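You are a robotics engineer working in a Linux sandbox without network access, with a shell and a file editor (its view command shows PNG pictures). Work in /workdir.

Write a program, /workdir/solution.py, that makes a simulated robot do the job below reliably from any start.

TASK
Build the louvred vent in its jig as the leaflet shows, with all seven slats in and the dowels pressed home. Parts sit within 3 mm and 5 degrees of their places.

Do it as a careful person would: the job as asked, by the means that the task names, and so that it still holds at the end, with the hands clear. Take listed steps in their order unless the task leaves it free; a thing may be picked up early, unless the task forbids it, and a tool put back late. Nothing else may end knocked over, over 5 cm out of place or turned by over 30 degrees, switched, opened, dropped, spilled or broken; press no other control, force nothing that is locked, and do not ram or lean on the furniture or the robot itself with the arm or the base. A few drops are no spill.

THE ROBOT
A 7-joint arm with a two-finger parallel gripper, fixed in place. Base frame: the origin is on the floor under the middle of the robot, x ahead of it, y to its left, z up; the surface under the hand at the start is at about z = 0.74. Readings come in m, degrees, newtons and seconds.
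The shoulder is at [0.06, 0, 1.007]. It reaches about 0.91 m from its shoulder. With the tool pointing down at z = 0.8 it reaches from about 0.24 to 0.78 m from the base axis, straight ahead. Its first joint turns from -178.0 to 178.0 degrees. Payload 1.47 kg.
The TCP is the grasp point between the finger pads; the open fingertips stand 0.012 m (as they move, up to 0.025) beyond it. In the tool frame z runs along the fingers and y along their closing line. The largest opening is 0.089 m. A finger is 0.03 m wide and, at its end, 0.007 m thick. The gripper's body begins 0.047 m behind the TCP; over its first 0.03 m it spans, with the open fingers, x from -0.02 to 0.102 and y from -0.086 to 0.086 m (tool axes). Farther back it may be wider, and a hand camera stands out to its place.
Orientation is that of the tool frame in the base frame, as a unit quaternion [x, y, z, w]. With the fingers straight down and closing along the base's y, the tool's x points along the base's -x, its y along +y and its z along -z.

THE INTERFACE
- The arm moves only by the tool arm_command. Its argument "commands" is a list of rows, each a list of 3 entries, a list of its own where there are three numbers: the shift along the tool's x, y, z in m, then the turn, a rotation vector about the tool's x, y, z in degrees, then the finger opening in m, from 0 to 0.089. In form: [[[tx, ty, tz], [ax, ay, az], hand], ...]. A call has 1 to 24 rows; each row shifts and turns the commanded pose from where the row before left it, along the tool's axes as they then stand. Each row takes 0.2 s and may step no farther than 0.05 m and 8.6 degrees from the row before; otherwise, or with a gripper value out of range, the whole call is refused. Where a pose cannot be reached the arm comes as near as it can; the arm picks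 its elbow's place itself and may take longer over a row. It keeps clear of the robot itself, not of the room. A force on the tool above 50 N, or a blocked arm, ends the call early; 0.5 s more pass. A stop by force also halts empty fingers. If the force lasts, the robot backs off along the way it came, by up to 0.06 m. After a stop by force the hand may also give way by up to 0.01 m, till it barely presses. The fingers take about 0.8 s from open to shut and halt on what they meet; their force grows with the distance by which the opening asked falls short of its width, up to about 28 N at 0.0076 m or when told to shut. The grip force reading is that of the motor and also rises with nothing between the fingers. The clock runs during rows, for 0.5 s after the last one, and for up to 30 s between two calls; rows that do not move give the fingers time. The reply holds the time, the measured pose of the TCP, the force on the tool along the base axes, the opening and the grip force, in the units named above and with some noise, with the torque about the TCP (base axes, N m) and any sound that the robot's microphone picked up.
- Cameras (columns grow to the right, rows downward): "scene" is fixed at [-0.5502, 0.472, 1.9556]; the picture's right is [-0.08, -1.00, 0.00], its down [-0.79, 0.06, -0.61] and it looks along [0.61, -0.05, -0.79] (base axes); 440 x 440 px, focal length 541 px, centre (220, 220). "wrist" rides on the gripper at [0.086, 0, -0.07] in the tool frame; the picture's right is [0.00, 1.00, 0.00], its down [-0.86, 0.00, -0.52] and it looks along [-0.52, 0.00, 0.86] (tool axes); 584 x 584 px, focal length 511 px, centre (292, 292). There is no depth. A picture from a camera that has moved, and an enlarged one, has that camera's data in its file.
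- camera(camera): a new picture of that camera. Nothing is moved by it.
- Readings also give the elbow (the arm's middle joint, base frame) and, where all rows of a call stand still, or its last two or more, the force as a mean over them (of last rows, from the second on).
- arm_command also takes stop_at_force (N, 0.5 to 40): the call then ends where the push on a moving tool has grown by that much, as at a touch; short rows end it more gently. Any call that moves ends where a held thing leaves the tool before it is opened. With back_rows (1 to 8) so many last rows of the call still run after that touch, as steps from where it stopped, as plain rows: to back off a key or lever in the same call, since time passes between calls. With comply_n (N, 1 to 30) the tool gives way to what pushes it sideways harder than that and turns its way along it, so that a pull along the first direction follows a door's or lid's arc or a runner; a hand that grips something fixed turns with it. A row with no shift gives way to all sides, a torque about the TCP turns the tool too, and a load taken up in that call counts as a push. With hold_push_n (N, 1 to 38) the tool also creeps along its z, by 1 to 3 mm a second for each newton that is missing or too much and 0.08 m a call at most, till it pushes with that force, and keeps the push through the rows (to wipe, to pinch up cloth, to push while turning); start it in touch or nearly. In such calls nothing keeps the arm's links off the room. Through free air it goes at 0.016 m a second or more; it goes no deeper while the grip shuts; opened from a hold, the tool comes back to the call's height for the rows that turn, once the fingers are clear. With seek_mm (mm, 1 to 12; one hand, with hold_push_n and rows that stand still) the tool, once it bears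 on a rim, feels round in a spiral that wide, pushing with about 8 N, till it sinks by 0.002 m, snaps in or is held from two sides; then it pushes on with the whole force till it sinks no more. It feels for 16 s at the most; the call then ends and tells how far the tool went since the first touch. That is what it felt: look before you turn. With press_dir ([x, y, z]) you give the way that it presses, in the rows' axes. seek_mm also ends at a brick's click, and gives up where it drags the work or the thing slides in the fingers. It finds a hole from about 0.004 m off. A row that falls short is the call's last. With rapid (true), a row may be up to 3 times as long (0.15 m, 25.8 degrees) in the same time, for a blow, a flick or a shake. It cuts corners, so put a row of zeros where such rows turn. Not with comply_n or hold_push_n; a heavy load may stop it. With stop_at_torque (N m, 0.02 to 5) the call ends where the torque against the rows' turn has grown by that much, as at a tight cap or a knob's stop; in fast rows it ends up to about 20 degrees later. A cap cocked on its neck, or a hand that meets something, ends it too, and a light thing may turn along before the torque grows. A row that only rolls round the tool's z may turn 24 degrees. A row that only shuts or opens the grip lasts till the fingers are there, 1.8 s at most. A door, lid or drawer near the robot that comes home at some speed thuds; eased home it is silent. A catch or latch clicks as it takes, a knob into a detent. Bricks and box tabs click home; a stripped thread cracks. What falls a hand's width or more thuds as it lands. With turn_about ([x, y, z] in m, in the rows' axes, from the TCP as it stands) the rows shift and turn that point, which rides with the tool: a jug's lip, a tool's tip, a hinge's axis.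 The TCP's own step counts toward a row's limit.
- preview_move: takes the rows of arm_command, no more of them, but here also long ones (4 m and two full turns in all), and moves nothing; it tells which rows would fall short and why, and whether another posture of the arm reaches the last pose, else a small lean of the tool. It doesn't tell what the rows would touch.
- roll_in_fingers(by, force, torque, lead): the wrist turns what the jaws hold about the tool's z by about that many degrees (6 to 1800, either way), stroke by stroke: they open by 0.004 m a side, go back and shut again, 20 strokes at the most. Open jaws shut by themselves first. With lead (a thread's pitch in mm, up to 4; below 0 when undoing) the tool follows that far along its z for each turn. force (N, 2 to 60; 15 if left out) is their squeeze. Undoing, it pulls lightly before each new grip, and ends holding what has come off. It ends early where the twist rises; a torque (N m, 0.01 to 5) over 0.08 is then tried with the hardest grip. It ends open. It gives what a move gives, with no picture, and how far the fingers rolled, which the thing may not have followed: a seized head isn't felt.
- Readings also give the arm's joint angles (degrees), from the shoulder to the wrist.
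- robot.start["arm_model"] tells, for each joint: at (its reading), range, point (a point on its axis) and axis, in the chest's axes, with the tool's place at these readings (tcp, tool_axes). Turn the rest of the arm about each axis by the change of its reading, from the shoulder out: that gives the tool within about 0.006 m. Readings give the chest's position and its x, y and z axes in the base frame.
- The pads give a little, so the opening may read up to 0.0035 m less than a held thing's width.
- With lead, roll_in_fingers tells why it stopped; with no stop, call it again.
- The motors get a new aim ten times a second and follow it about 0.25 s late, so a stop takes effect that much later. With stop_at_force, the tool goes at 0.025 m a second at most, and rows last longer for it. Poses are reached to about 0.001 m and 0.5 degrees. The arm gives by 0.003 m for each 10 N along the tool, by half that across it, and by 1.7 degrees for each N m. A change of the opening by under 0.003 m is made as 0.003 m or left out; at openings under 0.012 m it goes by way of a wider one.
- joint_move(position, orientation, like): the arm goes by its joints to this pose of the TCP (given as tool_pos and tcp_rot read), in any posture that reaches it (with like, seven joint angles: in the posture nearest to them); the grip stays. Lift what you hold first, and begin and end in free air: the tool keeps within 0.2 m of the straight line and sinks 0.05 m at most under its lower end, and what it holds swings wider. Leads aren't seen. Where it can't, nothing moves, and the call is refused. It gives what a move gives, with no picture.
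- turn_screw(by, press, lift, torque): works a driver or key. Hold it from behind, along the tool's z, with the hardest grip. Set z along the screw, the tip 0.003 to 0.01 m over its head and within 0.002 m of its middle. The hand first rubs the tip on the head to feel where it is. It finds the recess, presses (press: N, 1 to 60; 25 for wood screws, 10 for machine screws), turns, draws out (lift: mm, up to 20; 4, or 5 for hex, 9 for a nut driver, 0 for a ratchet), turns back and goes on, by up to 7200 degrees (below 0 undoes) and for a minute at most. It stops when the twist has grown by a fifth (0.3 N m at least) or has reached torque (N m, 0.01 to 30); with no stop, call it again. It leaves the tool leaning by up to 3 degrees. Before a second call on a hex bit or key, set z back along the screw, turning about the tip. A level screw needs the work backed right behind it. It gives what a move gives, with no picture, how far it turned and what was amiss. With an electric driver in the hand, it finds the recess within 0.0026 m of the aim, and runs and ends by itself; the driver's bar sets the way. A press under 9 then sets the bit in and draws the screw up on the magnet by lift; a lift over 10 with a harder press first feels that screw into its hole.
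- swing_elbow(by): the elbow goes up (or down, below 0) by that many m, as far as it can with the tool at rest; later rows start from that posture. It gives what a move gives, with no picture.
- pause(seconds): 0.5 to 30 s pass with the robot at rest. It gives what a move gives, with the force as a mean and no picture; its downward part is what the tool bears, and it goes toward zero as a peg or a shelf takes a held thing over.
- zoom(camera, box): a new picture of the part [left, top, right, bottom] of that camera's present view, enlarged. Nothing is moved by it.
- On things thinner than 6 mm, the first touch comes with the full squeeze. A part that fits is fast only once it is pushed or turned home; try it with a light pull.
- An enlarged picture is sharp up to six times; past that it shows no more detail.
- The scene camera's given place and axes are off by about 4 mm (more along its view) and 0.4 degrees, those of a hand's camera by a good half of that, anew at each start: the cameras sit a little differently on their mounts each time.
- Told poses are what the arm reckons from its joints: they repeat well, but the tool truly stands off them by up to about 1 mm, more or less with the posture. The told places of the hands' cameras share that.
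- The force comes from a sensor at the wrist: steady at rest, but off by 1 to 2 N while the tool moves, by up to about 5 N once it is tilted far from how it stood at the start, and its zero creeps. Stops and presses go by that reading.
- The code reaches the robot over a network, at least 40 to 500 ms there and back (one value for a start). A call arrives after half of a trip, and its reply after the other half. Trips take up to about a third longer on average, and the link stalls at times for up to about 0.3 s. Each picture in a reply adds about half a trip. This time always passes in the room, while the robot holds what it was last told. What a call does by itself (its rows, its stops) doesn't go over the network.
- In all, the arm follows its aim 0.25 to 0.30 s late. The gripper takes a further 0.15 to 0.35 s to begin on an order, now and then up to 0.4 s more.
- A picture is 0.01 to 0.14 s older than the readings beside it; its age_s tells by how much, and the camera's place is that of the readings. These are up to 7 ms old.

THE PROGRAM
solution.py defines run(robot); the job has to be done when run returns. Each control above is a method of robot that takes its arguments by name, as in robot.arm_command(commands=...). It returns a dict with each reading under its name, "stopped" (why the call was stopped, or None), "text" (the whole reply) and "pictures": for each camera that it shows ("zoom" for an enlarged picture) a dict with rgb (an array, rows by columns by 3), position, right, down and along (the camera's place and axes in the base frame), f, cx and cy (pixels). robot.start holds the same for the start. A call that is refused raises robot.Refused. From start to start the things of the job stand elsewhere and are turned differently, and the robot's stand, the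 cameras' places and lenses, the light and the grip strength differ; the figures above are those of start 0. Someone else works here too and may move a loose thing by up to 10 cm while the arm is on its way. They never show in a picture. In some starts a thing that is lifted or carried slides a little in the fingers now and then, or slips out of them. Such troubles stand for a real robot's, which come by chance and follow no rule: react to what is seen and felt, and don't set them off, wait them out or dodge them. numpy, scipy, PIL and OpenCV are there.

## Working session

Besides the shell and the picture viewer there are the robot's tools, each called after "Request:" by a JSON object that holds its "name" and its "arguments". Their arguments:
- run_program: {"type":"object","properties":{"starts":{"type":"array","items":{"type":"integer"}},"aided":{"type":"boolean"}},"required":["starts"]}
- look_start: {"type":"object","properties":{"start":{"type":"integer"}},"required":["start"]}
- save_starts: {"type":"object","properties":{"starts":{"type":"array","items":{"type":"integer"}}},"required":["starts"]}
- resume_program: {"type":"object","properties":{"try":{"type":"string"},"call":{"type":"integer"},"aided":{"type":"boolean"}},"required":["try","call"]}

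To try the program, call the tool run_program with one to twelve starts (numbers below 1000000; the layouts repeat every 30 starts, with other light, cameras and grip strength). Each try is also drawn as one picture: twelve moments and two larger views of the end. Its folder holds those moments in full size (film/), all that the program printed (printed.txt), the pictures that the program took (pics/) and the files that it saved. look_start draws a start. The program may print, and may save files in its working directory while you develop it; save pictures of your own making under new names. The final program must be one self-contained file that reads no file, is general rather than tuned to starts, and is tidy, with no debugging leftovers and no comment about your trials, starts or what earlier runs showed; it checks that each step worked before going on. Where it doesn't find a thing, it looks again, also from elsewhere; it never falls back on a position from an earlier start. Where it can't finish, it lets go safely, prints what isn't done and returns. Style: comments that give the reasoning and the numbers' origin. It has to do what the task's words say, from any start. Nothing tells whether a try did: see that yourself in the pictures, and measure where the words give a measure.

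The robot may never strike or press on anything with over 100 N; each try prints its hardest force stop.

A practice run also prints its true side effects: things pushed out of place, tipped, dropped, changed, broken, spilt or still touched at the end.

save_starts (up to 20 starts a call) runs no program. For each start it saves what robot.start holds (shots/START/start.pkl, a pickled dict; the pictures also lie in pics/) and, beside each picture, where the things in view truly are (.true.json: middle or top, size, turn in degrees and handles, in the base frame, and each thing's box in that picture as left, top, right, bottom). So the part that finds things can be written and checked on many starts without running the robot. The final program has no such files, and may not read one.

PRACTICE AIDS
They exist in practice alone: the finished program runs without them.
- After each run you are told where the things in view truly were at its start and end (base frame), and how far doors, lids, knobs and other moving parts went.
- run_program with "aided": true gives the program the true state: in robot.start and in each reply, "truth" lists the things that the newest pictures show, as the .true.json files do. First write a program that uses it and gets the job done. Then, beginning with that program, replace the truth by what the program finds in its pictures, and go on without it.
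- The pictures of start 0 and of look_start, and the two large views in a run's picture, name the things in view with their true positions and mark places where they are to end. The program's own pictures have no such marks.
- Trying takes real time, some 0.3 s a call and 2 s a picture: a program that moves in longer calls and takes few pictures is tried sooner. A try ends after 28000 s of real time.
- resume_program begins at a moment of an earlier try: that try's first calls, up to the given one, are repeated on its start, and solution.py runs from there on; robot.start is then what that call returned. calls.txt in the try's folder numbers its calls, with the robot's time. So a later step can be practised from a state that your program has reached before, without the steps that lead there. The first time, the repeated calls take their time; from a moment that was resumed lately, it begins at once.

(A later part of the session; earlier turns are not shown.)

```bash
cd /workdir && cat src/e_find.py src/f_plan.py
```

```text
# ---------------------------------------------------------------------------- finding things

class Thing:
    def __init__(self, kind, T, stray=False):
        self.kind, self.pose = kind, T
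        self.stray = stray   # it has fallen and may lie any way up
        self.short = 0.0     # how far it stays before home, once it is built in

    @property
    def boxes(self):
        return [(self.pose, self.kind.half)]

    def overlaps(self, boxes):
        core = self.kind.points * (1 - 2 * MM / self.kind.half)
        axis = np.outer(np.linspace(-0.9, 0.9, 40), self.kind.half * [1, 0, 0])
        return gap(apply(self.pose, np.vstack([core, axis])), boxes) < -0.5 * MM


def boxes_of(things):
    return [B for thing in things for B in thing.boxes]


def wood_like(rgb, red, camera):
    """Which of these balanced colours may be red wood, or pale wood.

    (R - G) / (R + G) is 0.21 to 0.24 in red wood and 0.06 to 0.16 in pale; where red is overexposed it does not tell.
    """
    r, g, b = np.moveaxis(rgb, -1, 0) + 1
    return ((r - b) / (r + b) > 0.15) & ((((r - g) / (r + g) > 0.185) == red) | (r > 250 * camera.gain[0]))


def wood_share(kind, T, half, pictures):
    """How much of the top of a box at T has this kind's colour."""
    u, v = np.meshgrid(np.linspace(-0.9, 0.9, 30), [-0.4, 0.14, 0.4])
    points = apply(T, np.dstack([u, v, np.ones_like(u)]) * half)
    rgb = np.vstack([picture.sample(points, np.eye(3)).reshape(-1, 3) for picture in pictures])
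    rgb, camera = rgb[np.isfinite(rgb[:, 0])], pictures[0].camera
    return (wood_like(rgb, kind.red, camera) | (rgb[:, 0] > 249 * camera.gain[0])).mean() if len(rgb) else 0.0


def find_jig(pictures, level, shoulder):
    """The jig anywhere in reach, to a centimetre or so, or None."""
    plan = Plan(pictures, shift(z=level + PLATE + JIG_RIM_Z), (-0.3, 0.9), (-0.85, 0.85), 0.004, YELLOW)
    (score, T), = plan.search(JIG_RIMS, range(0, 180, 2), 1)
    if score < 0.42:   # other things reach about 0.35, the jig 0.55 and more
        return None
    away = T[:3, 0] @ (T[:3, 3] - shoulder) > 0
    return T @ turn('z', 0 if away else 180) @ shift(z=-JIG_RIM_Z)


def find_leaflet(pictures, bench, area):
    """Its foot shows as a long bright edge just above the bench; so does the bench's front, which is left out."""
    foot = face_edges(rectangle((0, 0.1), (-0.21, 0.21)), 0)
    plan = Plan(pictures, bench @ shift(z=0.004), (0, area[0][1]), area[1], 0.003, BRIGHT)
    fits = [fit(LEAFLET_EDGES, T, pictures, [0.004, 0.012, 0.001, 0, 0.5, 1], BRIGHT)
            for _, T in plan.search(foot[foot[:, 0, 0] < 0.01], np.arange(-60, 61, 1.0), 8)]
    T, share, _ = max(fits, key=lambda result: result[1])
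    return T if share > 0.55 else None


def jamb_like(T, pictures, spread):
    """Which jamb this is and which way round: only the right guess has its groove mouths on edges."""
    guesses = []
    for (side, kind), flip in itertools.product(JAMBS.items(), (0, 180)):
        placing, share, _ = fit(kind.edges, T @ turn('z', flip), pictures, spread, kind.tint)
        x, y, z = kind.edges[:, 0].T
        mouths = kind.edges[(np.abs(x) < 0.121) & (np.abs(y * side + 0.008) < 0.0035) & (z > 0.022)]
        guesses.append((share + fit(mouths, placing, pictures, np.zeros(6), kind.tint)[1], kind, placing, share))
    return max(guesses, key=lambda guess: guess[0])[1:]


def candidates(kind, pictures, bench, area, height):
    """(score, thing) for what looks like this kind, standing with its middle at this height."""
    half = kind.half
    rim_z = 0 if kind is DOWEL else half[2] - (0.7 * MM if kind is SLAT else 0)
    rim = face_edges(rectangle((-half[0], half[0]), (-half[1], half[1])), 0, 0.002)
    step = min(10, np.degrees(0.0035 / half[:2].max()))
    plan = Plan(pictures, bench @ shift(z=height + rim_z), *area, 0.002, kind.tint)
    for score, T in plan.search(rim, np.arange(0, 180, step), 40):
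        T = T @ shift(z=-rim_z)
        if score > 0.42 and wood_share(kind, T, half, pictures) > 0.8:
            yield score, Thing(kind, T)


def find_slat_block(slats, pictures, bench):
    """While it holds slats they hide much of it, so try it under them, slot by slot."""
    fits = []
    for slot in SLOTS:
        T = slats[0].pose @ shift(y=-slot)
        T[2, 3] = bench[2, 3] + SLAT_BLOCK.half[2]
        inside = sum(abs(apply(inv(T), slat.pose[:3, 3])[1]) < SLAT_BLOCK.half[1] for slat in slats)
        T, share, _ = fit(SLAT_BLOCK.edges, T, pictures, [0.002, 0.001, 0, 0, 0, 0.5], WOOD, boxes_of(slats))
        fits.append((inside + share, T))
    return Thing(SLAT_BLOCK, max(fits, key=lambda result: result[0])[1])


def find_things(pictures, bench, area, wanted, taken):
    """The loose things on the bench. wanted tells how many of each kind; taken are boxes where none can be."""
    found, wanted = [], dict(wanted)
    for kinds in ((JAMBS[1], STRIP, RAIL), (SLAT, DOWEL_BLOCK, SLAT_BLOCK), (DOWEL,)):
        options = [option for kind in kinds for option in
                   candidates(kind, pictures, bench, area, kind.half[2] + (SLOT_FLOOR if kind is SLAT else 0))]
        for score, thing in sorted(options, key=lambda option: -option[0]):
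            kind = thing.kind
            others = [other for other in found if {kind, other.kind} != {SLAT, SLAT_BLOCK}]
            if thing.overlaps(taken + boxes_of(others)):
                continue
            spread = [2 * MM, 2 * MM, 0, 0, 0, np.degrees(1.5 * MM / kind.half[:2].max())]
            if kind in JAMBS.values():
                thing.kind, thing.pose, share = jamb_like(thing.pose, pictures, spread)
            else:
                edges = SLAT_TOP if kind is SLAT else kind.edges
                thing.pose, share, _ = fit(edges, thing.pose, pictures, spread, kind.tint, taken + boxes_of(found))
            # Look-alikes reach 0.8 among the red things and 1.2 among the pale; the real ones 1.2 and 1.35 or more.
            if wanted[thing.kind] and score + share > (1.0 if kind.red else 1.28):
                wanted[thing.kind] -= 1
                found.append(thing)
        slats = [thing for thing in found if thing.kind is SLAT]
        if slats and wanted[SLAT_BLOCK]:
            found.append(find_slat_block(slats, pictures, bench))
            wanted[SLAT_BLOCK] = 0
    return found


class Leftovers:
    """The wood in the pictures that no known thing accounts for, in which to find a part that has fallen.

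    A pixel counts 1 if it may be such a part, -1 if it cannot be, and 0 if it may as well be something known.
    """

    def __init__(self, pictures, red, bench, alike, unlike):
        self.bench, self.views = bench, []
        alike = [(B, half + 1.5 * MM) for B, half in alike]
        top = placed(bench, [box(*BENCH, (-0.01, 0))])
        for picture in pictures:
            rgb = cv2.blur(picture.rgb, (3, 3))[::2, ::2] * picture.camera.gain
            rays = (np.indices(rgb.shape[:2]).reshape(2, -1)[::-1].T * 2 - picture.middle) / picture.f
            rays = np.c_[rays, np.ones(len(rays))] @ picture.pose[:3, :3].T
            to_alike, to_unlike, to_bench = (first_hit(picture.pose[:3, 3], rays, boxes).reshape(rgb.shape[:2])
                                             for boxes in (alike, unlike, top))
            wood = wood_like(rgb, red, picture.camera) & (rgb[..., 0] - rgb[..., 2] > 25)
            known = (np.isfinite(to_alike) | np.isinf(to_bench)
                     | np.isfinite(to_unlike) & wood_like(rgb, not red, picture.camera))
            value = np.where(wood, 1 - known, -1) * np.isfinite(rgb[..., 0])
            self.views.append((picture, np.pad(value, 1), np.pad(np.min([to_alike, to_unlike, to_bench], 0), 1)))

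    def values(self, points):
        """For each picture: its camera's place, and what it holds at these points, 0 where they are hidden."""
        for picture, value, depth in self.views:
            column, row = np.moveaxis(np.clip(picture.pixels(points) / 2 + 1.5, 0, len(value) - 1).astype(int), -1, 0)
            eye, ahead = picture.pose[:3, 3], picture.pose[:3, 2]
            yield eye, value[row, column] * ((points - eye) @ ahead < depth[row, column] + 3 * MM)

    def cover(self, half, turns, places):
        """For each pose of a box, the counts summed over its silhouettes, in units of its largest face."""
        normals = np.vstack([np.eye(3), -np.eye(3)])
        areas = half.prod() / np.tile(half, 2) / (half.prod() / half.min())
        faces = np.repeat(np.arange(6), np.ceil(36 * areas).astype(int))
        spread = (np.outer(np.arange(len(faces)), (0.8192, 0.6710, 0.5497)) % 1) * 2 - 1   # an even scatter
        points = np.where(normals[faces], normals[faces], spread) * half
        weights = (areas / np.bincount(faces))[faces]
        total = np.zeros(len(places))
        for eye, value in self.values(points @ turns.transpose(0, 2, 1) + places[:, None]):
            toward = np.einsum('ti,tij->tj', eye - places, turns) / np.linalg.norm(eye - places, axis=1)[:, None]
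            total += (np.maximum(toward @ normals.T, 0)[:, faces] * value) @ weights
        return total

    def search(self, half, guesses, anywhere=True):
        """The pose in which a box covers the most, near one of the guesses or anywhere on the bench, and that cover."""
        rng, poses = np.random.default_rng(0), [T @ turn('x', a) for T in guesses for a in range(0, 180, 15)]
        if anywhere:
            points = apply(self.bench, rng.uniform(*np.array([*BENCH, (0, 0.075)]).T, (400000, 3)))
            values = np.array([value for _, value in self.values(points)])
            points = points[(values.sum(0) > 1) & (values.sum(0) > 0.6 * np.abs(values).sum(0))]
            pairs = points[rng.integers(len(points), size=(30000, 2))] if len(points) else np.empty((0, 2, 3))
            length = np.linalg.norm(pairs[:, 1] - pairs[:, 0], axis=1)
            for a, b in pairs[(length > half[0] / 2) & (length < 2 * half[0])][:2500]:
                pitch = np.degrees(np.arcsin((a - b)[2] / np.linalg.norm(b - a)))
                poses.append(flat(*(a + b) / 2, heading(b - a)) @ turn('y', pitch) @ turn('x', rng.uniform(0, 180)))
        if not poses:
            return None, 0.0
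        turns, places = np.array(poses)[:, :3, :3], np.array(poses)[:, :3, 3]
        spread = np.array([half[0] / 6, 0.006, 0.006, 0.35, 0.008 / half[0], 0.008 / half[0]])
        for scatter in np.r_[np.geomspace(1, 0.05, 16), 0]:
            cover = self.cover(half, turns, places)
            best = np.resize(np.argsort(-cover)[:40], 600)
            steps = rng.normal(size=(600, 6)) * spread * scatter * (rng.random((600, 6)) < 0.6)
            steps[:40] = 0
            places = places[best] + np.einsum('tij,tj->ti', turns[best], steps[:, :3])
            turns = turns[best] @ Rotation.from_rotvec(steps[:, 3:]).as_matrix()
        return pose(turns[0], places[0]), cover.max()


def right_way_up(kind, T, pictures, screens):
    """Of the poses that fill the same box as T: the one that a jamb's marks show, else the most upright."""
    if kind is DOWEL:
        return T @ turn('x', np.degrees(np.arctan2(-T[2, 1], T[2, 2])))
    poses = [T @ twin for twin in HALF_TURNS]
    for side, jamb in JAMBS.items():
        if kind is jamb:
            return max(poses, key=lambda T: fit(jamb_marks(side), T, pictures, [MM, 0, 0, 0, 0, 0], RED, screens)[2])
    return max(poses, key=lambda T: T[2, 2])


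def settled(kind, T, level):
    """T made exact if it is that of a part lying on the bench."""
    heights = np.sort(apply(T, CORNERS * kind.half)[:, 2]) - level
    if np.abs(heights[:4]).max() > 3 * MM or abs(T[2, 0]) > 0.5:
        return T
    roll = turn('x', 90 * np.round(np.degrees(np.arctan2(T[2, 1], T[2, 2])) / 90))
    return flat(*T[:2, 3], level + np.abs(roll[2, :3]) @ kind.half, heading(T[:3, 0])) @ roll


# ---------------------------------------------------------------------------- planning

SPARE = 0.010        # the fingers come in this much wider than a part
LET_GO = 0.006       # and open by this much to let go of it
ROOM = 0.0015        # the least gap between the hand and anything else


class Room:
    """What the hand has to keep clear of: things and walls as boxes, and the bench under them."""

    def __init__(self, things, walls, level):
        self.boxes, self.walls, self.level = things + walls, walls, level
        self.points = box_outline(things, 0.006)

    def gap(self, T, hand):
        corners = apply(inv(T), self.points)
        corners = corners[((corners > hand.points.min(0) - 0.02) & (corners < hand.points.max(0) + 0.02)).all(1)]
        return min(gap(apply(T, hand.points), self.boxes), gap(corners, hand.boxes) if len(corners) else 1)

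    def clear(self, T, hand):
        """The gap for work at T. The bench's height is known best, and a wall has to leave room to open and turn."""
        if hand.lowest(T) < self.level or gap(apply(T, BODY_POINTS), self.walls) < 0.04:
            return -1
        return self.gap(T, hand)


@functools.cache
def close_edges(kind, roll):
    """A kind's edges for close pictures from the side that this roll turns up, in that side's frame."""
    return moved(turn('x', -roll), balanced(kind.outline, 4)) if roll else kind.close


class Grip:
    """A way to hold a thing, with the pads' lowest corner `depth` under its top.

    The hand is turned by `yaw` against the thing; at 0 the fingers close along its y and the camera is
    on its +x side. The pads lie `offset` from its middle toward the camera's side. `lean` tips the fingers
    that way, which lifts the camera. With a `roll` about its length, another of its faces counts as its top.
    `cost` ranks the grips of one kind.
    """

    def __init__(self, kind, cost, offset, lean, depth, yaw, roll):
        self.cost, self.lean, self.face, self.edges = cost, lean, turn('x', roll), close_edges(kind, roll)
        self.way = self.face[:3, 2]
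        self.half = half = np.abs(kind.half @ self.face[:3, :3])
        self.width = 2 * half[0 if yaw % 180 else 1]
        self.loose = max(self.width + LET_GO, 0.0125)   # narrower openings go by way of a wider one
        a = np.radians(lean)
        tips = shift(offset + PAD * np.cos(a) * np.clip(lean / 45, -1, 1), 0, half[2] - depth + PAD * abs(np.sin(a)))
        self.tool = self.face @ turn('z', yaw) @ tips @ DOWN @ turn('y', lean) @ shift(z=-tip(self.width))
        self.pivot = apply(turn('z', yaw), (offset, 0, half[2] - depth / 2))   # in the face's frame


def grips(kind, choices, yaws=(0, 180), rolls=(0,)):
    """choices are (cost, offset, lean, depth) in mm and degrees."""
    return [Grip(kind, cost, offset * MM, lean, depth * MM, yaw, roll)
            for cost, offset, lean, depth in choices for yaw in yaws for roll in rolls]


def carrying(kind, offsets, depths, rolls=(0,)):
    """Grips that only have to carry a thing; the best is upright, deep and over the middle."""
    return grips(kind, [(abs(offset) / max(offsets) + abs(lean) / 30 + i / 2, offset, lean, depth)
                        for offset in sorted({*offsets, *(-offset for offset in offsets)})
                        for i, depth in enumerate(depths) for lean in (0, 15, -15, 30, -30, 45, 60)], rolls=rolls)


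# A dowel close by the jig, or far off and lying crosswise, can only be taken by its ends.
CARRYING_GRIPS = {
    **{kind: carrying(kind, (0, 30, 60, 90), (28, 18)) for kind in JAMBS.values()},
    RAIL: carrying(RAIL, (0, 20, 40, 58), (28, 14)),
    SLAT: carrying(SLAT, (0, 25, 50), (18,)),
    DOWEL: carrying(DOWEL, (0, 9), (9.2, 8.2)) + grips(DOWEL, [(1.2, offset, 0, 9.2) for offset in (20, -20)]) + grips(
        DOWEL, [(0.8, 0, 0, 9.2), (1.1, 11, 0, 9.2), (1.1, -11, 0, 9.2), (1.4, 2, 20, 9.2), (1.4, -2, -20, 9.2),
                (1.8, 0, 33, 9.2), (2.3, 0, 45, 9.2), (2.8, 2, 60, 9.2), (3, 0, 0, 8.2)], yaws=(90, 270)),
    STRIP: carrying(STRIP, (0, 40, 80), (11.5,)),
}

# For parts that have fallen over. The shallower grips stay above the jig's plate or a strip close by.
FALLEN_GRIPS = {
    **{kind: carrying(kind, (0, 30, 70), (20, 8.5), (90, 270)) + carrying(kind, (0, 30, 70), (28, 18), (180,))
       for kind in JAMBS.values()},
    RAIL: carrying(RAIL, (0, 25, 55), (15, 8), (90, 270)),
    SLAT: carrying(SLAT, (0, 25, 50, 70), (6.2, 5.3), (90, 270)),
    DOWEL: [],
    STRIP: carrying(STRIP, (0, 40, 80), (28, 18), (90, 270)),
}

# A strip too far off for any grip is raked in: the open fingers lean over it and come down behind it.
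RAKES = grips(STRIP, [(lean / 30, 41, lean, 10.5) for lean in (25, 35, 45, 55)], yaws=(90, 270))

# Grips for building in. The camera sees about 80 mm ahead of the pads, so rails, slats and strips
# are held such that an end or a hole is in view. A lying dowel is taken by one end with the hand
# leaning 60 degrees, which leaves it leaning 30 degrees the other way once the dowel stands up.
FITTING_GRIPS = {
    **{kind: CARRYING_GRIPS[kind] for kind in JAMBS.values()},
    RAIL: grips(RAIL, [(cost + i / 2, offset, lean, depth) for i, depth in enumerate((28, 20)) for cost, offset, lean
                            in ((0, 0, 15), (0.4, 15, 0), (0.6, 0, 30), (1.2, 35, -12), (1.5, -10, 45))]),
    SLAT: grips(SLAT, [(lean / 50 + abs(aside) / 20, max(0, 12 - lean) + aside, lean, 13 + lean / 10)
                            for lean in (0, 15, 23, 30, 35, 40, 50, 60) for aside in (0, 15, -15)[:2 + (lean > 20)]]),
    DOWEL: grips(DOWEL, [(abs(lean - 60) / 10, -7, lean, 9.2) for lean in (60, 55, 63)]),
    STRIP: grips(STRIP, [(abs(offset) / 50 + lean / 50, offset, lean, 11.5) for offset, lean in
                              ((40, 0), (65, 0), (90, 0), (22, 15), (45, 15), (8, 30), (35, 30))]),
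}


# Ways into the guides, in mm: a shift toward the end on the camera's side, a shift across, and how far that end and
# the other are past the guides' rim. A jamb or a slat has 1 mm of play or less, so one end goes in first with room
# to spare and then guides the other. A slat meets its groove's lower wall 7.7 mm before the sharp lip of the upper
# one, so it passes the first on the far side and then leans on it to pass the lip.
JAMB_ENTRY = [(-3, 0, -4, -12), (-3, 0, 5, -3), (1, 0, 5, -3), (1, 0, 5, 5), (0, 0, 7, 7)]
SLAT_ENTRY = [(-2, -1, -4, -10), (-2, -1, 5, -1), (0.8, -1, 5, -1), (0.8, -1, 5, 5), (0, 1, 5, 5), (0, 1, 11.5, 11.5)]
PLAIN_ENTRY = [(0, 0, -4, -4), (0, 0, 7, 7)]
# After a miss the part is aimed anew, and then off to each side by a little more than its play (mm along, across).
AIMS = [(0, 0), (0, 0), (1.5, 0), (-1.5, 0), (0, 1.4), (0, -1.4), (3, 0), (-3, 0)]
# A dowel's chamfer finds its hole from 1.9 mm off (mm toward the camera, and aside).
DOWEL_AIMS = [(0, 0), (-2.4, 0), (2.4, 0), (0, 2.2), (0, -2.2), (-4.6, 0), (4.6, 0)]


class Seat:
    """Where a part belongs. It goes in along the frame's -z and first meets its guides `travel` before home.

    `lies` are its possible poses in that frame. The hand takes it in at least to `least` before
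    home, and at most to `most`, with a push of no more than `push`.
    """

    def __init__(self, name, kind, frame, lies, travel, entry=PLAIN_ENTRY, least=0.0, most=0.0, push=14):
        self.name, self.kind, self.frame, self.lies = name, kind, frame, lies
        self.travel, self.entry, self.least, self.most, self.push = travel, entry, least, most, push

    def stations(self, ahead):
        """The entry as moves in the seat's frame; ahead is 1 if the camera is on the frame's +x side, else -1."""
        half = self.kind.half
        return [shift(ahead * along, across, self.travel - (lead + trail) / 2 - half[2])
                @ turn('y', np.degrees(ahead * (lead - trail) / (2 * half[0]))) @ shift(z=half[2])
                for along, across, lead, trail in np.array(self.entry) * MM]

    def foot(self, T):
        """The level, along the way in, of the foremost corner of a part at T."""
        return apply(inv(self.frame) @ T, CORNERS * self.kind.half)[:, 2].min()

    def backed(self, T, by):
        return shift(*self.frame[:3, 2] * by) @ T

    def error(self, T):
        """How far a part at T is from home: along the way in, across it, and in degrees."""
        offset = apply(inv(self.frame), T[:3, 3])
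        if self.kind is DOWEL:
            angle = np.degrees(np.arccos(min(1, abs(T[:3, 0] @ self.frame[:3, 2]))))
        else:
            angle = min(apart(self.frame @ self.lies[0] @ twin, T)[1] for twin in self.kind.twins)
        return offset[2], np.linalg.norm(offset[:2]), angle

    def guides(self, T):
        """Whether a part at T is in so far that it can be left to itself or pressed home."""
        along, across, angle = self.error(T)
        return along < self.least + 0.003 and across < 0.004 and angle < (12 if self.kind is DOWEL else 2.5)


class Planner:
    def __init__(self, kinematics):
        self.kinematics = kinematics

    def posture(self, T, room):
        """Joint angles for T with the forearm clear of the room, or None."""
        q = self.kinematics.solve(T)
        if q is None or gap(self.kinematics.link_points(q), room.boxes) < 0.05:
            return None
        return q

    def stand(self, T, way, room, hand):
        """The cost of having the hand at T, which it leaves along `way`, and the posture there."""
        q = self.posture(T, room)
        if q is None or self.kinematics.solve_from(raised(T, 0.03), q) is None:
            return np.inf, None
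        least = min(room.clear(shift(*by * way) @ T, hand) for by in (0, 0.01, 0.025))
        if least < ROOM:
            return np.inf, None
        return self.kinematics.strain(q) + max(0, 0.006 - least) / 0.004, q

    def lookout(self, T, way, room):
        """A pose 65 mm from T along `way` for the open hand, a little aside where reach or room ask for it; or None."""
        inward = self.kinematics.bearing(T[:3, 3]) + 180
        for by, aside in [(0, 0), *itertools.product((0.02, 0.04), (0, 45, -45, 90, -90, 180))]:
            over = shift(*by * turn('z', inward + aside)[:3, 0] + 0.065 * way) @ T
            if self.posture(over, room) is not None and room.gap(over, bare_hand(OPEN)) > 0.012:
                return over
        return None

    def release(self, seat, T, room, grip, least=ROOM):
        """How far before home the hand has to let go, T being its pose with the part at home."""
        for short in np.arange(seat.most, seat.least + 1e-6, 1.5 * MM):
            if room.clear(seat.backed(T, short), bare_hand(grip.loose)) >= least:
                return short
        return None

    def takes(self, thing, choices, room):
        """(cost, grip, posture) for each grip that the hand can take on the thing, by the grips' rank."""
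        for grip in sorted(choices, key=lambda grip: grip.cost):
            T, way = thing.pose @ grip.tool, thing.pose[:3, :3] @ grip.way
            if T[2, 2] < -0.3:   # fingers that point farther up would take the wrist down to the bench
                cost, q = self.stand(T, way, room, bare_hand(grip.width + SPARE))
                if q is not None and self.lookout(T, way, room) is not None:
                    yield grip.cost + cost, grip, q

    def transfer(self, takes, seat, room):
        """The best (cost, grip, lie) to bring a thing to the seat, or None."""
        best, best_cost = None, np.inf
        for take_cost, grip, start in takes:
            if grip.cost >= best_cost:
                break
            for lie in seat.lies:
                T = seat.frame @ lie @ grip.tool
                q = self.posture(seat.backed(T, seat.least), room) if take_cost < best_cost and T[2, 2] < -0.3 else None
                if q is None:
                    continue
                cost = take_cost + self.kinematics.strain(q) + abs(q[6] - start[6]) / 400
                if cost >= best_cost or self.kinematics.solve_from(raised(seat.backed(T, seat.travel), 0.04), q) is None:
                    continue
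                short = self.release(seat, T, room, grip)
                if short is not None and cost + (short - seat.most) / 0.006 < best_cost:
                    best_cost = cost + (short - seat.most) / 0.006
                    best = best_cost, grip, lie
        return best

    def shifted(self, T, q, by):
        """T shifted by that vector, or by as much of it as the joints allow, and the posture there."""
        for part in (1, 0.75, 0.5, 0.25)[:4 * by.any()]:
            solved = self.kinematics.solve_from(shift(*part * by) @ T, q)
            if solved is not None:
                return shift(*part * by) @ T, solved
        return T, q

    def leg(self, start, goal, room, hand, height):
        """Up, across in an even sweep of the joints, and down, at the lowest clear level `height` or more above the bench.

        start and goal are (pose, posture). Returns the poses on the way, or None.
        """
        kinematics = self.kinematics
        ends = [(kinematics.bearing(T[:3, 3]), kinematics.radius(T[:3, 3])) for T, _ in (start, goal)]
        for level in room.level + height + np.array([0, 0.015, 0.03, 0.05, 0.08, 0.12, 0.17, 0.22, 0.27]):
            def lifted(T, q):
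                return self.shifted(T, q, UP * max(0, level - hand.lowest(T)))

            (A, qa), (B, qb) = lifted(*start), lifted(*goal)
            count = int(max(np.abs(qb - qa).max() / 6.5, apart(A, B)[0] / 0.035, apart(A, B)[1] / 7.5)) + 1
            sweep = []
            for q, (bearing, radius) in zip(np.linspace(qa, qb, count + 1)[1:-1], np.linspace(*ends, count + 1)[1:]):
                T = kinematics.forward(q)[0]
                if hand.loaded:   # a turning wrist would swing the load out over the bench's edge, so keep it on an arc
                    T, q = self.shifted(T, q, apply(flat(*kinematics.shoulder[:2], T[2, 3], bearing), (radius, 0, 0)) - T[:3, 3])
                T, q = lifted(T, q)
                if (room.gap(T, hand) < 0.012 or hand.lowest(T) < room.level + 0.03
                        or gap(kinematics.link_points(q), room.boxes) < 0.045):
                    break
                sweep.append(T)
            else:
                if count == 1 or min(room.gap(T, hand) for T in (A, B)) > 0.008:
                    # The arm lags its aim and would cut the corners without a still row at each.
                    return [A, A] * int(A is not start[0]) + sweep + [B, B] * int(B is not goal[0]) + [goal[0]]
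        return None

    def drawn_in(self, T):
        """The hand at T's bearing and at an easy reach, fingers down, as (pose, posture)."""
        shoulder = self.kinematics.shoulder
        T = flat(*shoulder[:2], max(T[2, 3], shoulder[2] - 0.1), self.kinematics.bearing(T[:3, 3])) @ shift(0.4) @ DOWN
        return T, self.kinematics.solve(T)

    def route(self, start, goal, room, hand, height):
        """Poses from start to goal, both (pose, posture), or None. The hand may have to be drawn in to pass the leaflet."""
        for vias in ([], [start], [goal], [start, goal]):
            stops = [start] + [self.drawn_in(T) for T, _ in vias] + [goal]
            if all(q is not None for _, q in stops):
                legs = [self.leg(a, b, room, hand, height) for a, b in zip(stops, stops[1:])]
                if all(legs):
                    return sum(legs, [])
        return None
```

```bash
cd /workdir && sed -n 1,300p src/g_build.py
```

```text
# ---------------------------------------------------------------------------- the job

TOLD_LEVEL = 0.74


def view(target, bearing, tilt, distance):
    """The tool's pose for a picture of the target; the camera looks `tilt` from straight down toward `bearing`."""
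    return (shift(*target) @ turn('z', bearing) @ DOWN @ turn('y', tilt) @ turn('z', 90) @ shift(z=-distance)
            @ inv(WRIST_CAMERA))


class Builder:
    def __init__(self, robot):
        self.robot, self.arm, self.camera = robot, Arm(robot), Camera()
        self.kinematics = self.arm.kinematics
        self.planner = Planner(self.kinematics)
        self.level = TOLD_LEVEL
        self.jig = self.leaflet = None
        self.loose, self.built = [], {}
        self.held = self.hold = self.grip = None   # the thing in the hand, its pose in the tool frame, its grip
        self.grain = None                          # the marks on it
        self.engaged = None                        # the seat whose guides it may be in

    # ------------------------------------------------------------------ what is where

    @property
    def bench(self):
        return self.jig @ shift(z=-PLATE)

    def fixtures(self):
        boxes = boxes_of(self.built.values())
        if self.jig is not None:
            boxes += placed(self.jig, JIG_BOXES)
        if self.leaflet is not None:
            boxes += placed(self.leaflet, LEAFLET_BOXES)
        return boxes

    def room(self, but=None):
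        """All that is known to stand about, with the robot's own foot."""
        foot = placed(pose(pos=self.kinematics.shoulder), [box((-0.06, 0.06), (-0.06, 0.06), (-0.27, -0.1))])
        return Room(foot + self.fixtures() + boxes_of(thing for thing in self.loose if thing is not but),
                    [] if self.jig is None else placed(self.bench, WALLS), self.level)

    def hand(self):
        """What it holds may have slid down by some millimetres."""
        if not self.held:
            return Hand(self.arm.opening)
        return Hand(self.grip.width, [(self.hold @ shift(*-by * self.grip.way), self.held.kind.half) for by in (0, 0.012)])

    def station(self, x):
        """The frame midway between the jambs, x along them."""
        left, right = (apply(self.built[JAMBS[side].name].pose, (x, 0, 0)) for side in (1, -1))
        return flat(*(left + right) / 2, heading(left - right) - 90)

    def seat(self, kind, place):
        both_ways = [np.eye(4), turn('z', 180)]
        if kind in JAMBS.values():
            return Seat(kind.name, kind, self.jig @ shift(0, place * JAMB_Y, kind.half[2]), [np.eye(4)], 0.0135,
                        JAMB_ENTRY)
        if kind is RAIL:
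            return Seat('near rail' if place < 0 else 'far rail', kind, self.station(place * SOCKET_X) @ turn('z', 90),
                        both_ways, 0.046)
        if kind is SLAT:
            # The grooves fall away from the robot at 45 degrees and hold a slat's middle 21 mm under their mouths.
            frame = self.station(MOUTHS[place] + 0.021) @ shift(z=0.002) @ turn('y', -45) @ turn('z', 90)
            return Seat(f'slat {place + 1}', kind, frame, both_ways, 0.0585, SLAT_ENTRY, least=0.041, most=0.029)
        side, end = place
        name = 'left' if side > 0 else 'right'
        top = self.built[JAMBS[side].name].pose @ shift(0, side * HOLE_Y, JAMB_HALF[2])
        if kind is STRIP:
            return Seat(name + ' strip', kind, top @ shift(z=kind.half[2]), both_ways, 0.014)
        frame = top @ shift(end * HOLE_X, 0, kind.half[0] - HOLE_DEPTH)
        lies = [turn('z', a) @ turn('y', b) for a in range(0, 360, 30) for b in (90, -90)]
        return Seat(f"{'near' if end < 0 else 'far'} {name} dowel", kind, frame, lies, HOLE_DEPTH,
                    least=0.012, most=0.006, push=6)

    # ------------------------------------------------------------------ moving and looking

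    def travel(self, goal, height=0.06):
        """The tallest loose things, the slats in their block, stand 0.058 m high; go over them wherever they may be."""
        arm, q = self.arm, self.kinematics.solve(goal, strict=False)
        if q is None:
            raise NoWay('a pose is out of reach')
        room, hand = self.room(self.held), self.hand()
        poses = self.planner.route((arm.aim, arm.joints), (goal, q), room, hand, height)
        if poses is None and hand.lowest(arm.aim) < self.level + 0.1:
            self.rise(0.06)   # the arm may be too folded or stretched to lift the hand straight up
            poses = self.planner.route((arm.aim, arm.joints), (goal, q), room, hand, height)
        if poses is None:
            raise NoWay('no clear way was found')
        arm.move(*poses, step=0.03 if self.held else 0.045, degrees=8.4, rest=1)
        arm.take_posture(arm.joints if self.held else q)

    def rise(self, by):
        """Feel the way up, and a little toward an easy reach."""
        arm = self.arm
        inward = turn('z', self.kinematics.bearing(arm.aim[:3, 3]))[:3, 0] * np.sign(0.45 - self.kinematics.radius(arm.aim[:3, 3]))
        arm.follow([raised(arm.aim, by / 2), shift(*inward * by / 4) @ raised(arm.aim, by)], step=0.005, stop_at_force=6)

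    def snap(self):
        picture = Picture(self.robot.camera(camera='wrist')['pictures']['wrist'], self.camera)
        picture.cover(placed(picture.tool, finger_boxes(self.arm.reply['width'])), 1.5 * MM)
        return picture

    def look_from(self, views, height):
        """A picture from the first of these poses that the arm reaches with ease, or None."""
        room, hand = self.room(), Hand(OPEN)
        self.arm.opening = OPEN
        for T in views:
            q = self.planner.posture(T, room)
            if q is not None and self.kinematics.strain(q) < 0.5 and room.gap(T, hand) > 0.03:
                with contextlib.suppress(NoWay):
                    self.travel(T, height)
                    return self.snap()
        return None

    def look_down_on(self, targets):
        """Pictures from 0.45 m up, which keeps the hand above the leaflet."""
        if abs(wrap(self.kinematics.bearing(targets[-1]) - self.arm.joints[0])) < abs(
                wrap(self.kinematics.bearing(targets[0]) - self.arm.joints[0])):
            targets = targets[::-1]
        pictures = [self.look_from((view(target, self.kinematics.bearing(target), tilt, 0.45 / np.cos(np.radians(tilt)))
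                                    for tilt in (0, 10, -10, 20, -20, 30, -31, 40)), 0.28) for target in targets]
        return [picture for picture in pictures if picture]

    def look_round_jig(self, sides):
        """Pictures that each hold the whole jig, from these bearings in its frame."""
        ahead = heading(self.jig[:3, 0])
        pictures = [self.look_from((view(self.jig[:3, 3], ahead + side + off, tilt, 0.33) for off in (0, 20, -20)
                                    for tilt in ((-25, -15) if side else (5, -5, -15))), 0.14) for side in sides]
        return [picture for picture in pictures if picture]

    def survey(self, attempt=0):
        """Pictures of all the bench in reach; each further attempt looks from other places."""
        x, y = 0.04 * np.array([(0, 0), (1, 1), (-1, -1), (1, -1)][attempt % 4])
        return self.look_down_on([apply(self.bench, (x + across, y + along, 0)) for along, order in
                                  ((-0.42, 1), (-0.14, -1), (0.14, 1), (0.42, -1)) for across in (-0.05, 0.2)[::order]])

    def find_jig(self):
        """First in the fixed camera's picture, else in a sweep of the wrist camera."""
        shoulder = self.kinematics.shoulder
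        self.jig = find_jig([Picture(self.robot.start['pictures']['scene'], Camera())], self.level, shoulder)
        for radius in (0.45, 0.55):
            if self.jig is None:
                arc = [apply(flat(*shoulder[:2], self.level, a), (radius, 0, 0)) for a in range(-75, 76, 25)]
                self.jig = find_jig(self.look_down_on(arc), self.level, shoulder)
        if self.jig is None:
            raise Trouble('the jig was not found')

    def feel_plate(self):
        """Pictures can't well tell the plate's height from the camera's own, so touch the plate."""
        arm = self.arm
        arm.opening = 0
        home = flat(*self.jig[:3, 3], self.kinematics.bearing(self.jig[:3, 3])) @ DOWN @ shift(z=-tip(0))
        self.travel(raised(home, 0.03))
        if not arm.follow([raised(home, -0.02)], step=0.004, stop_at_force=3):
            raise Trouble('the jig\'s plate was not felt')
        self.jig = raised(self.jig, arm.measured[2, 3] - home[2, 3])
        self.level = self.jig[2, 3] - PLATE
        arm.move(raised(home, 0.04))

    def calibrate(self):
        """The jig's place and the wrist camera's mounting, from the screws seen from three sides."""
        pictures = []
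        for sides in ((90, 0, -90), (-60, 30, 120)):
            pictures += self.look_round_jig(sides)
            self.camera.error = np.eye(4)
            (_, T), = Plan(pictures, self.jig @ shift(z=JIG_RIM_Z), (-0.25, 0.25), (-0.2, 0.2), 0.003).search(
                JIG_RIMS, np.arange(-4, 5), 1)
            T, _, _ = fit(JIG_RIMS, T, pictures, [0.004, 0.004, 0, 0, 0, 1],
                          camera_spread=[0.004, 0.004, 0.004, 0.3, 0.3, 0.3])
            T = T @ shift(z=-JIG_RIM_Z)
            stops = apply(T, [[(x, y, 0.0135) for y in np.linspace(-0.06, 0.06, 25)] for x in (-0.159, 0.159)])
            colours = np.vstack([picture.sample(stops, np.eye(3)).reshape(-1, 3) for picture in pictures])
            self.camera.gain *= JIG_WOOD / np.nanmedian(colours, 0)
            for _ in range(3):
                T, share, count = fit(JIG_SCREWS, T, pictures, [0.002, 0.002, 0, 0, 0, 0.5],
                                      camera_spread=[0.002, 0.002, 0.002, 0.3, 0.3, 0.3])
            if share > 0.5 and count > 150:
                self.jig = T
                return
        raise Trouble('the jig could not be measured')

    def take_stock(self, pictures=None):
        """Find all that is not built in yet, looking again from elsewhere while something is missing."""
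        wanted = {kind: kind.count - sum(thing.kind is kind for thing in self.built.values()) for kind in KINDS}
        pictures = pictures or self.survey()
        for attempt in range(1, 3):
            leaflet = find_leaflet(pictures, self.bench, AREA)
            self.leaflet = self.leaflet if leaflet is None else leaflet
            self.loose = find_things(pictures, self.bench, AREA, wanted, self.fixtures())
            if self.leaflet is not None and len(self.loose) == sum(wanted.values()):
                return
            if attempt < 2:
                pictures = pictures + self.survey(attempt)

    def look_into_jig(self, side):
        """A picture from the left (1) or the right; the jambs, which the jig leaves some play, are measured anew."""
        pictures = self.look_round_jig([90 * side]) or self.look_round_jig([0])
        if not pictures:
            raise Trouble('the jig cannot be looked into')
        for side, kind in JAMBS.items():
            if kind.name in self.built:
                jamb = self.built[kind.name]
                T, share, count = fit(jamb_top(side), jamb.pose, pictures, [0.0012, 0.0012, 0, 0, 0, 0.3], RED,
                                      boxes_of(thing for thing in self.built.values() if thing.kind in (DOWEL, STRIP)))
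                if share > 0.4 and count > 100:
                    jamb.pose = T
        return pictures

    def see_seated(self, seat, pictures):
        """How far the seat's part shows from home along its way in, or None where it does not show there."""
        kind, home = seat.kind, seat.frame @ seat.lies[0]
        screens = placed(self.jig, JIG_BOXES) + boxes_of(thing for name, thing in self.built.items() if name != seat.name)
        # Only a slat's way in runs across the view; the depth of the other parts is felt.
        edges, spread = ((SLAT_TOP, [0.0003, 0.0003, 0.008, 0, 0.5, 0.1]) if kind is SLAT else
                         (kind.edges, [0.001, 0.001, 0.001, 0, 0, 0.3]))
        T, share, count = fit(edges, home, pictures, spread, kind.tint, screens)
        return seat.error(T)[0] if share > 0.4 and count > 8 else None

    # ------------------------------------------------------------------ picking up

    def hover(self, T):
        over = self.planner.lookout(T, self.room())
        if over is None:
            raise Trouble('there is no room for the hand')
        self.arm.opening = OPEN
        self.travel(over)

    def pick(self, thing, grip):
        """Look at the thing from just above, grip it and lift it."""
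        arm, kind = self.arm, thing.kind
        self.hover(thing.pose @ grip.tool)
        picture = self.snap()
        spread = [0.0025, 0.002, 0, 0, 0, min(5, np.degrees(0.0015 / kind.half[0]))]
        T = fit_closely(kind.close, thing.pose, picture, spread, kind.tint, self.room(thing).boxes)
        if T is None or wood_share(kind, T, [picture]) < 0.8:
            raise Trouble(f'the {kind.name} is not where it was')
        thing.pose = T
        self.grain = Grain(picture, T, kind.half) if kind.red else None
        at = thing.pose @ grip.tool
        arm.set_fingers(grip.width + SPARE)
        sunk, over = 0.0, raised(at, 0.03)
        if kind is DOWEL:
            # The pads have to reach nearly down to the bench, so they feel for it.
            touched = arm.follow([over, raised(at, 0.004)], step=0.005, stop_at_force=4) or arm.follow(
                [raised(at, -0.008)], step=0.001, stop_at_force=3)
            arm.follow([raised(arm.aim, -0.001)], rest=1)   # at a stop the hand may have backed off the bench
            sunk = self.level - Hand(arm.opening).lowest(arm.measured)
            blocked = not touched or abs(sunk) > 3.5 * MM
            if not blocked:
                at = raised(at, -sunk)
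                arm.move(at)
        else:
            blocked = arm.follow([over, at], step=0.005, stop_at_force=5)
        if blocked:
            arm.follow([over])
            raise Trouble(f'the fingers met something beside the {kind.name}')
        tool = raised(arm.measured, sunk)
        self.sunk = sunk
        width = arm.set_fingers(0)
        if not -4 * MM < width - grip.width < 1.5 * MM:
            arm.set_fingers(grip.width + SPARE)
            arm.follow([over])
            raise Trouble(f'the fingers did not close on the {kind.name}')
        # The pads centre the part and square it; its place along them stays as it was seen.
        hold = inv(tool) @ thing.pose
        square = inv(grip.tool)[:3, :3]
        swivel = np.degrees(rotvec(pose(hold[:3, :3] @ square.T))[1])
        self.held, self.grip = thing, grip
        self.hold = pose(turn('y', swivel)[:3, :3] @ square, hold[:3, 3] * [1, 0, 1])
        self.loose.remove(thing)
        arm.move(raised(at, 0.022), step=0.008)

    def holds(self):
        return self.held is not None and self.arm.reply['width'] > self.grip.width - 4 * MM

    def see_hold(self, picture):
        """Measure how the part lies in the fingers, where it can slide and swivel; returns whether it was seen.

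        The camera lies in the plane of these moves, so it tells them apart by how wide the part shows,
        and red wood also by its grain.
        """
        kind, pivot = self.held.kind, shift(*self.grip.pivot)
        if not self.holds():
            raise Trouble(f'the {kind.name} slipped out of the fingers')
        guess, found, spreads = picture.tool @ self.hold, None, [(3, 4, 2), (4, 6, 6)]
        if kind.red:
            T, match = self.grain.locate(picture, guess, self.grip.pivot)
            if match > 0.45:   # true matches reach 0.6 and more
                guess, found, spreads = T, T, [(1, 1, 1)]
        for along, down, swivel in spreads:
            T = fit_closely(moved(inv(pivot), kind.close), guess @ pivot, picture,
                            [along * MM, 0.5 * MM, down * MM, 0.2, swivel, 0.2], kind.tint)
            if T is not None:
                found = T @ inv(pivot)
                break
        if found is not None:
```

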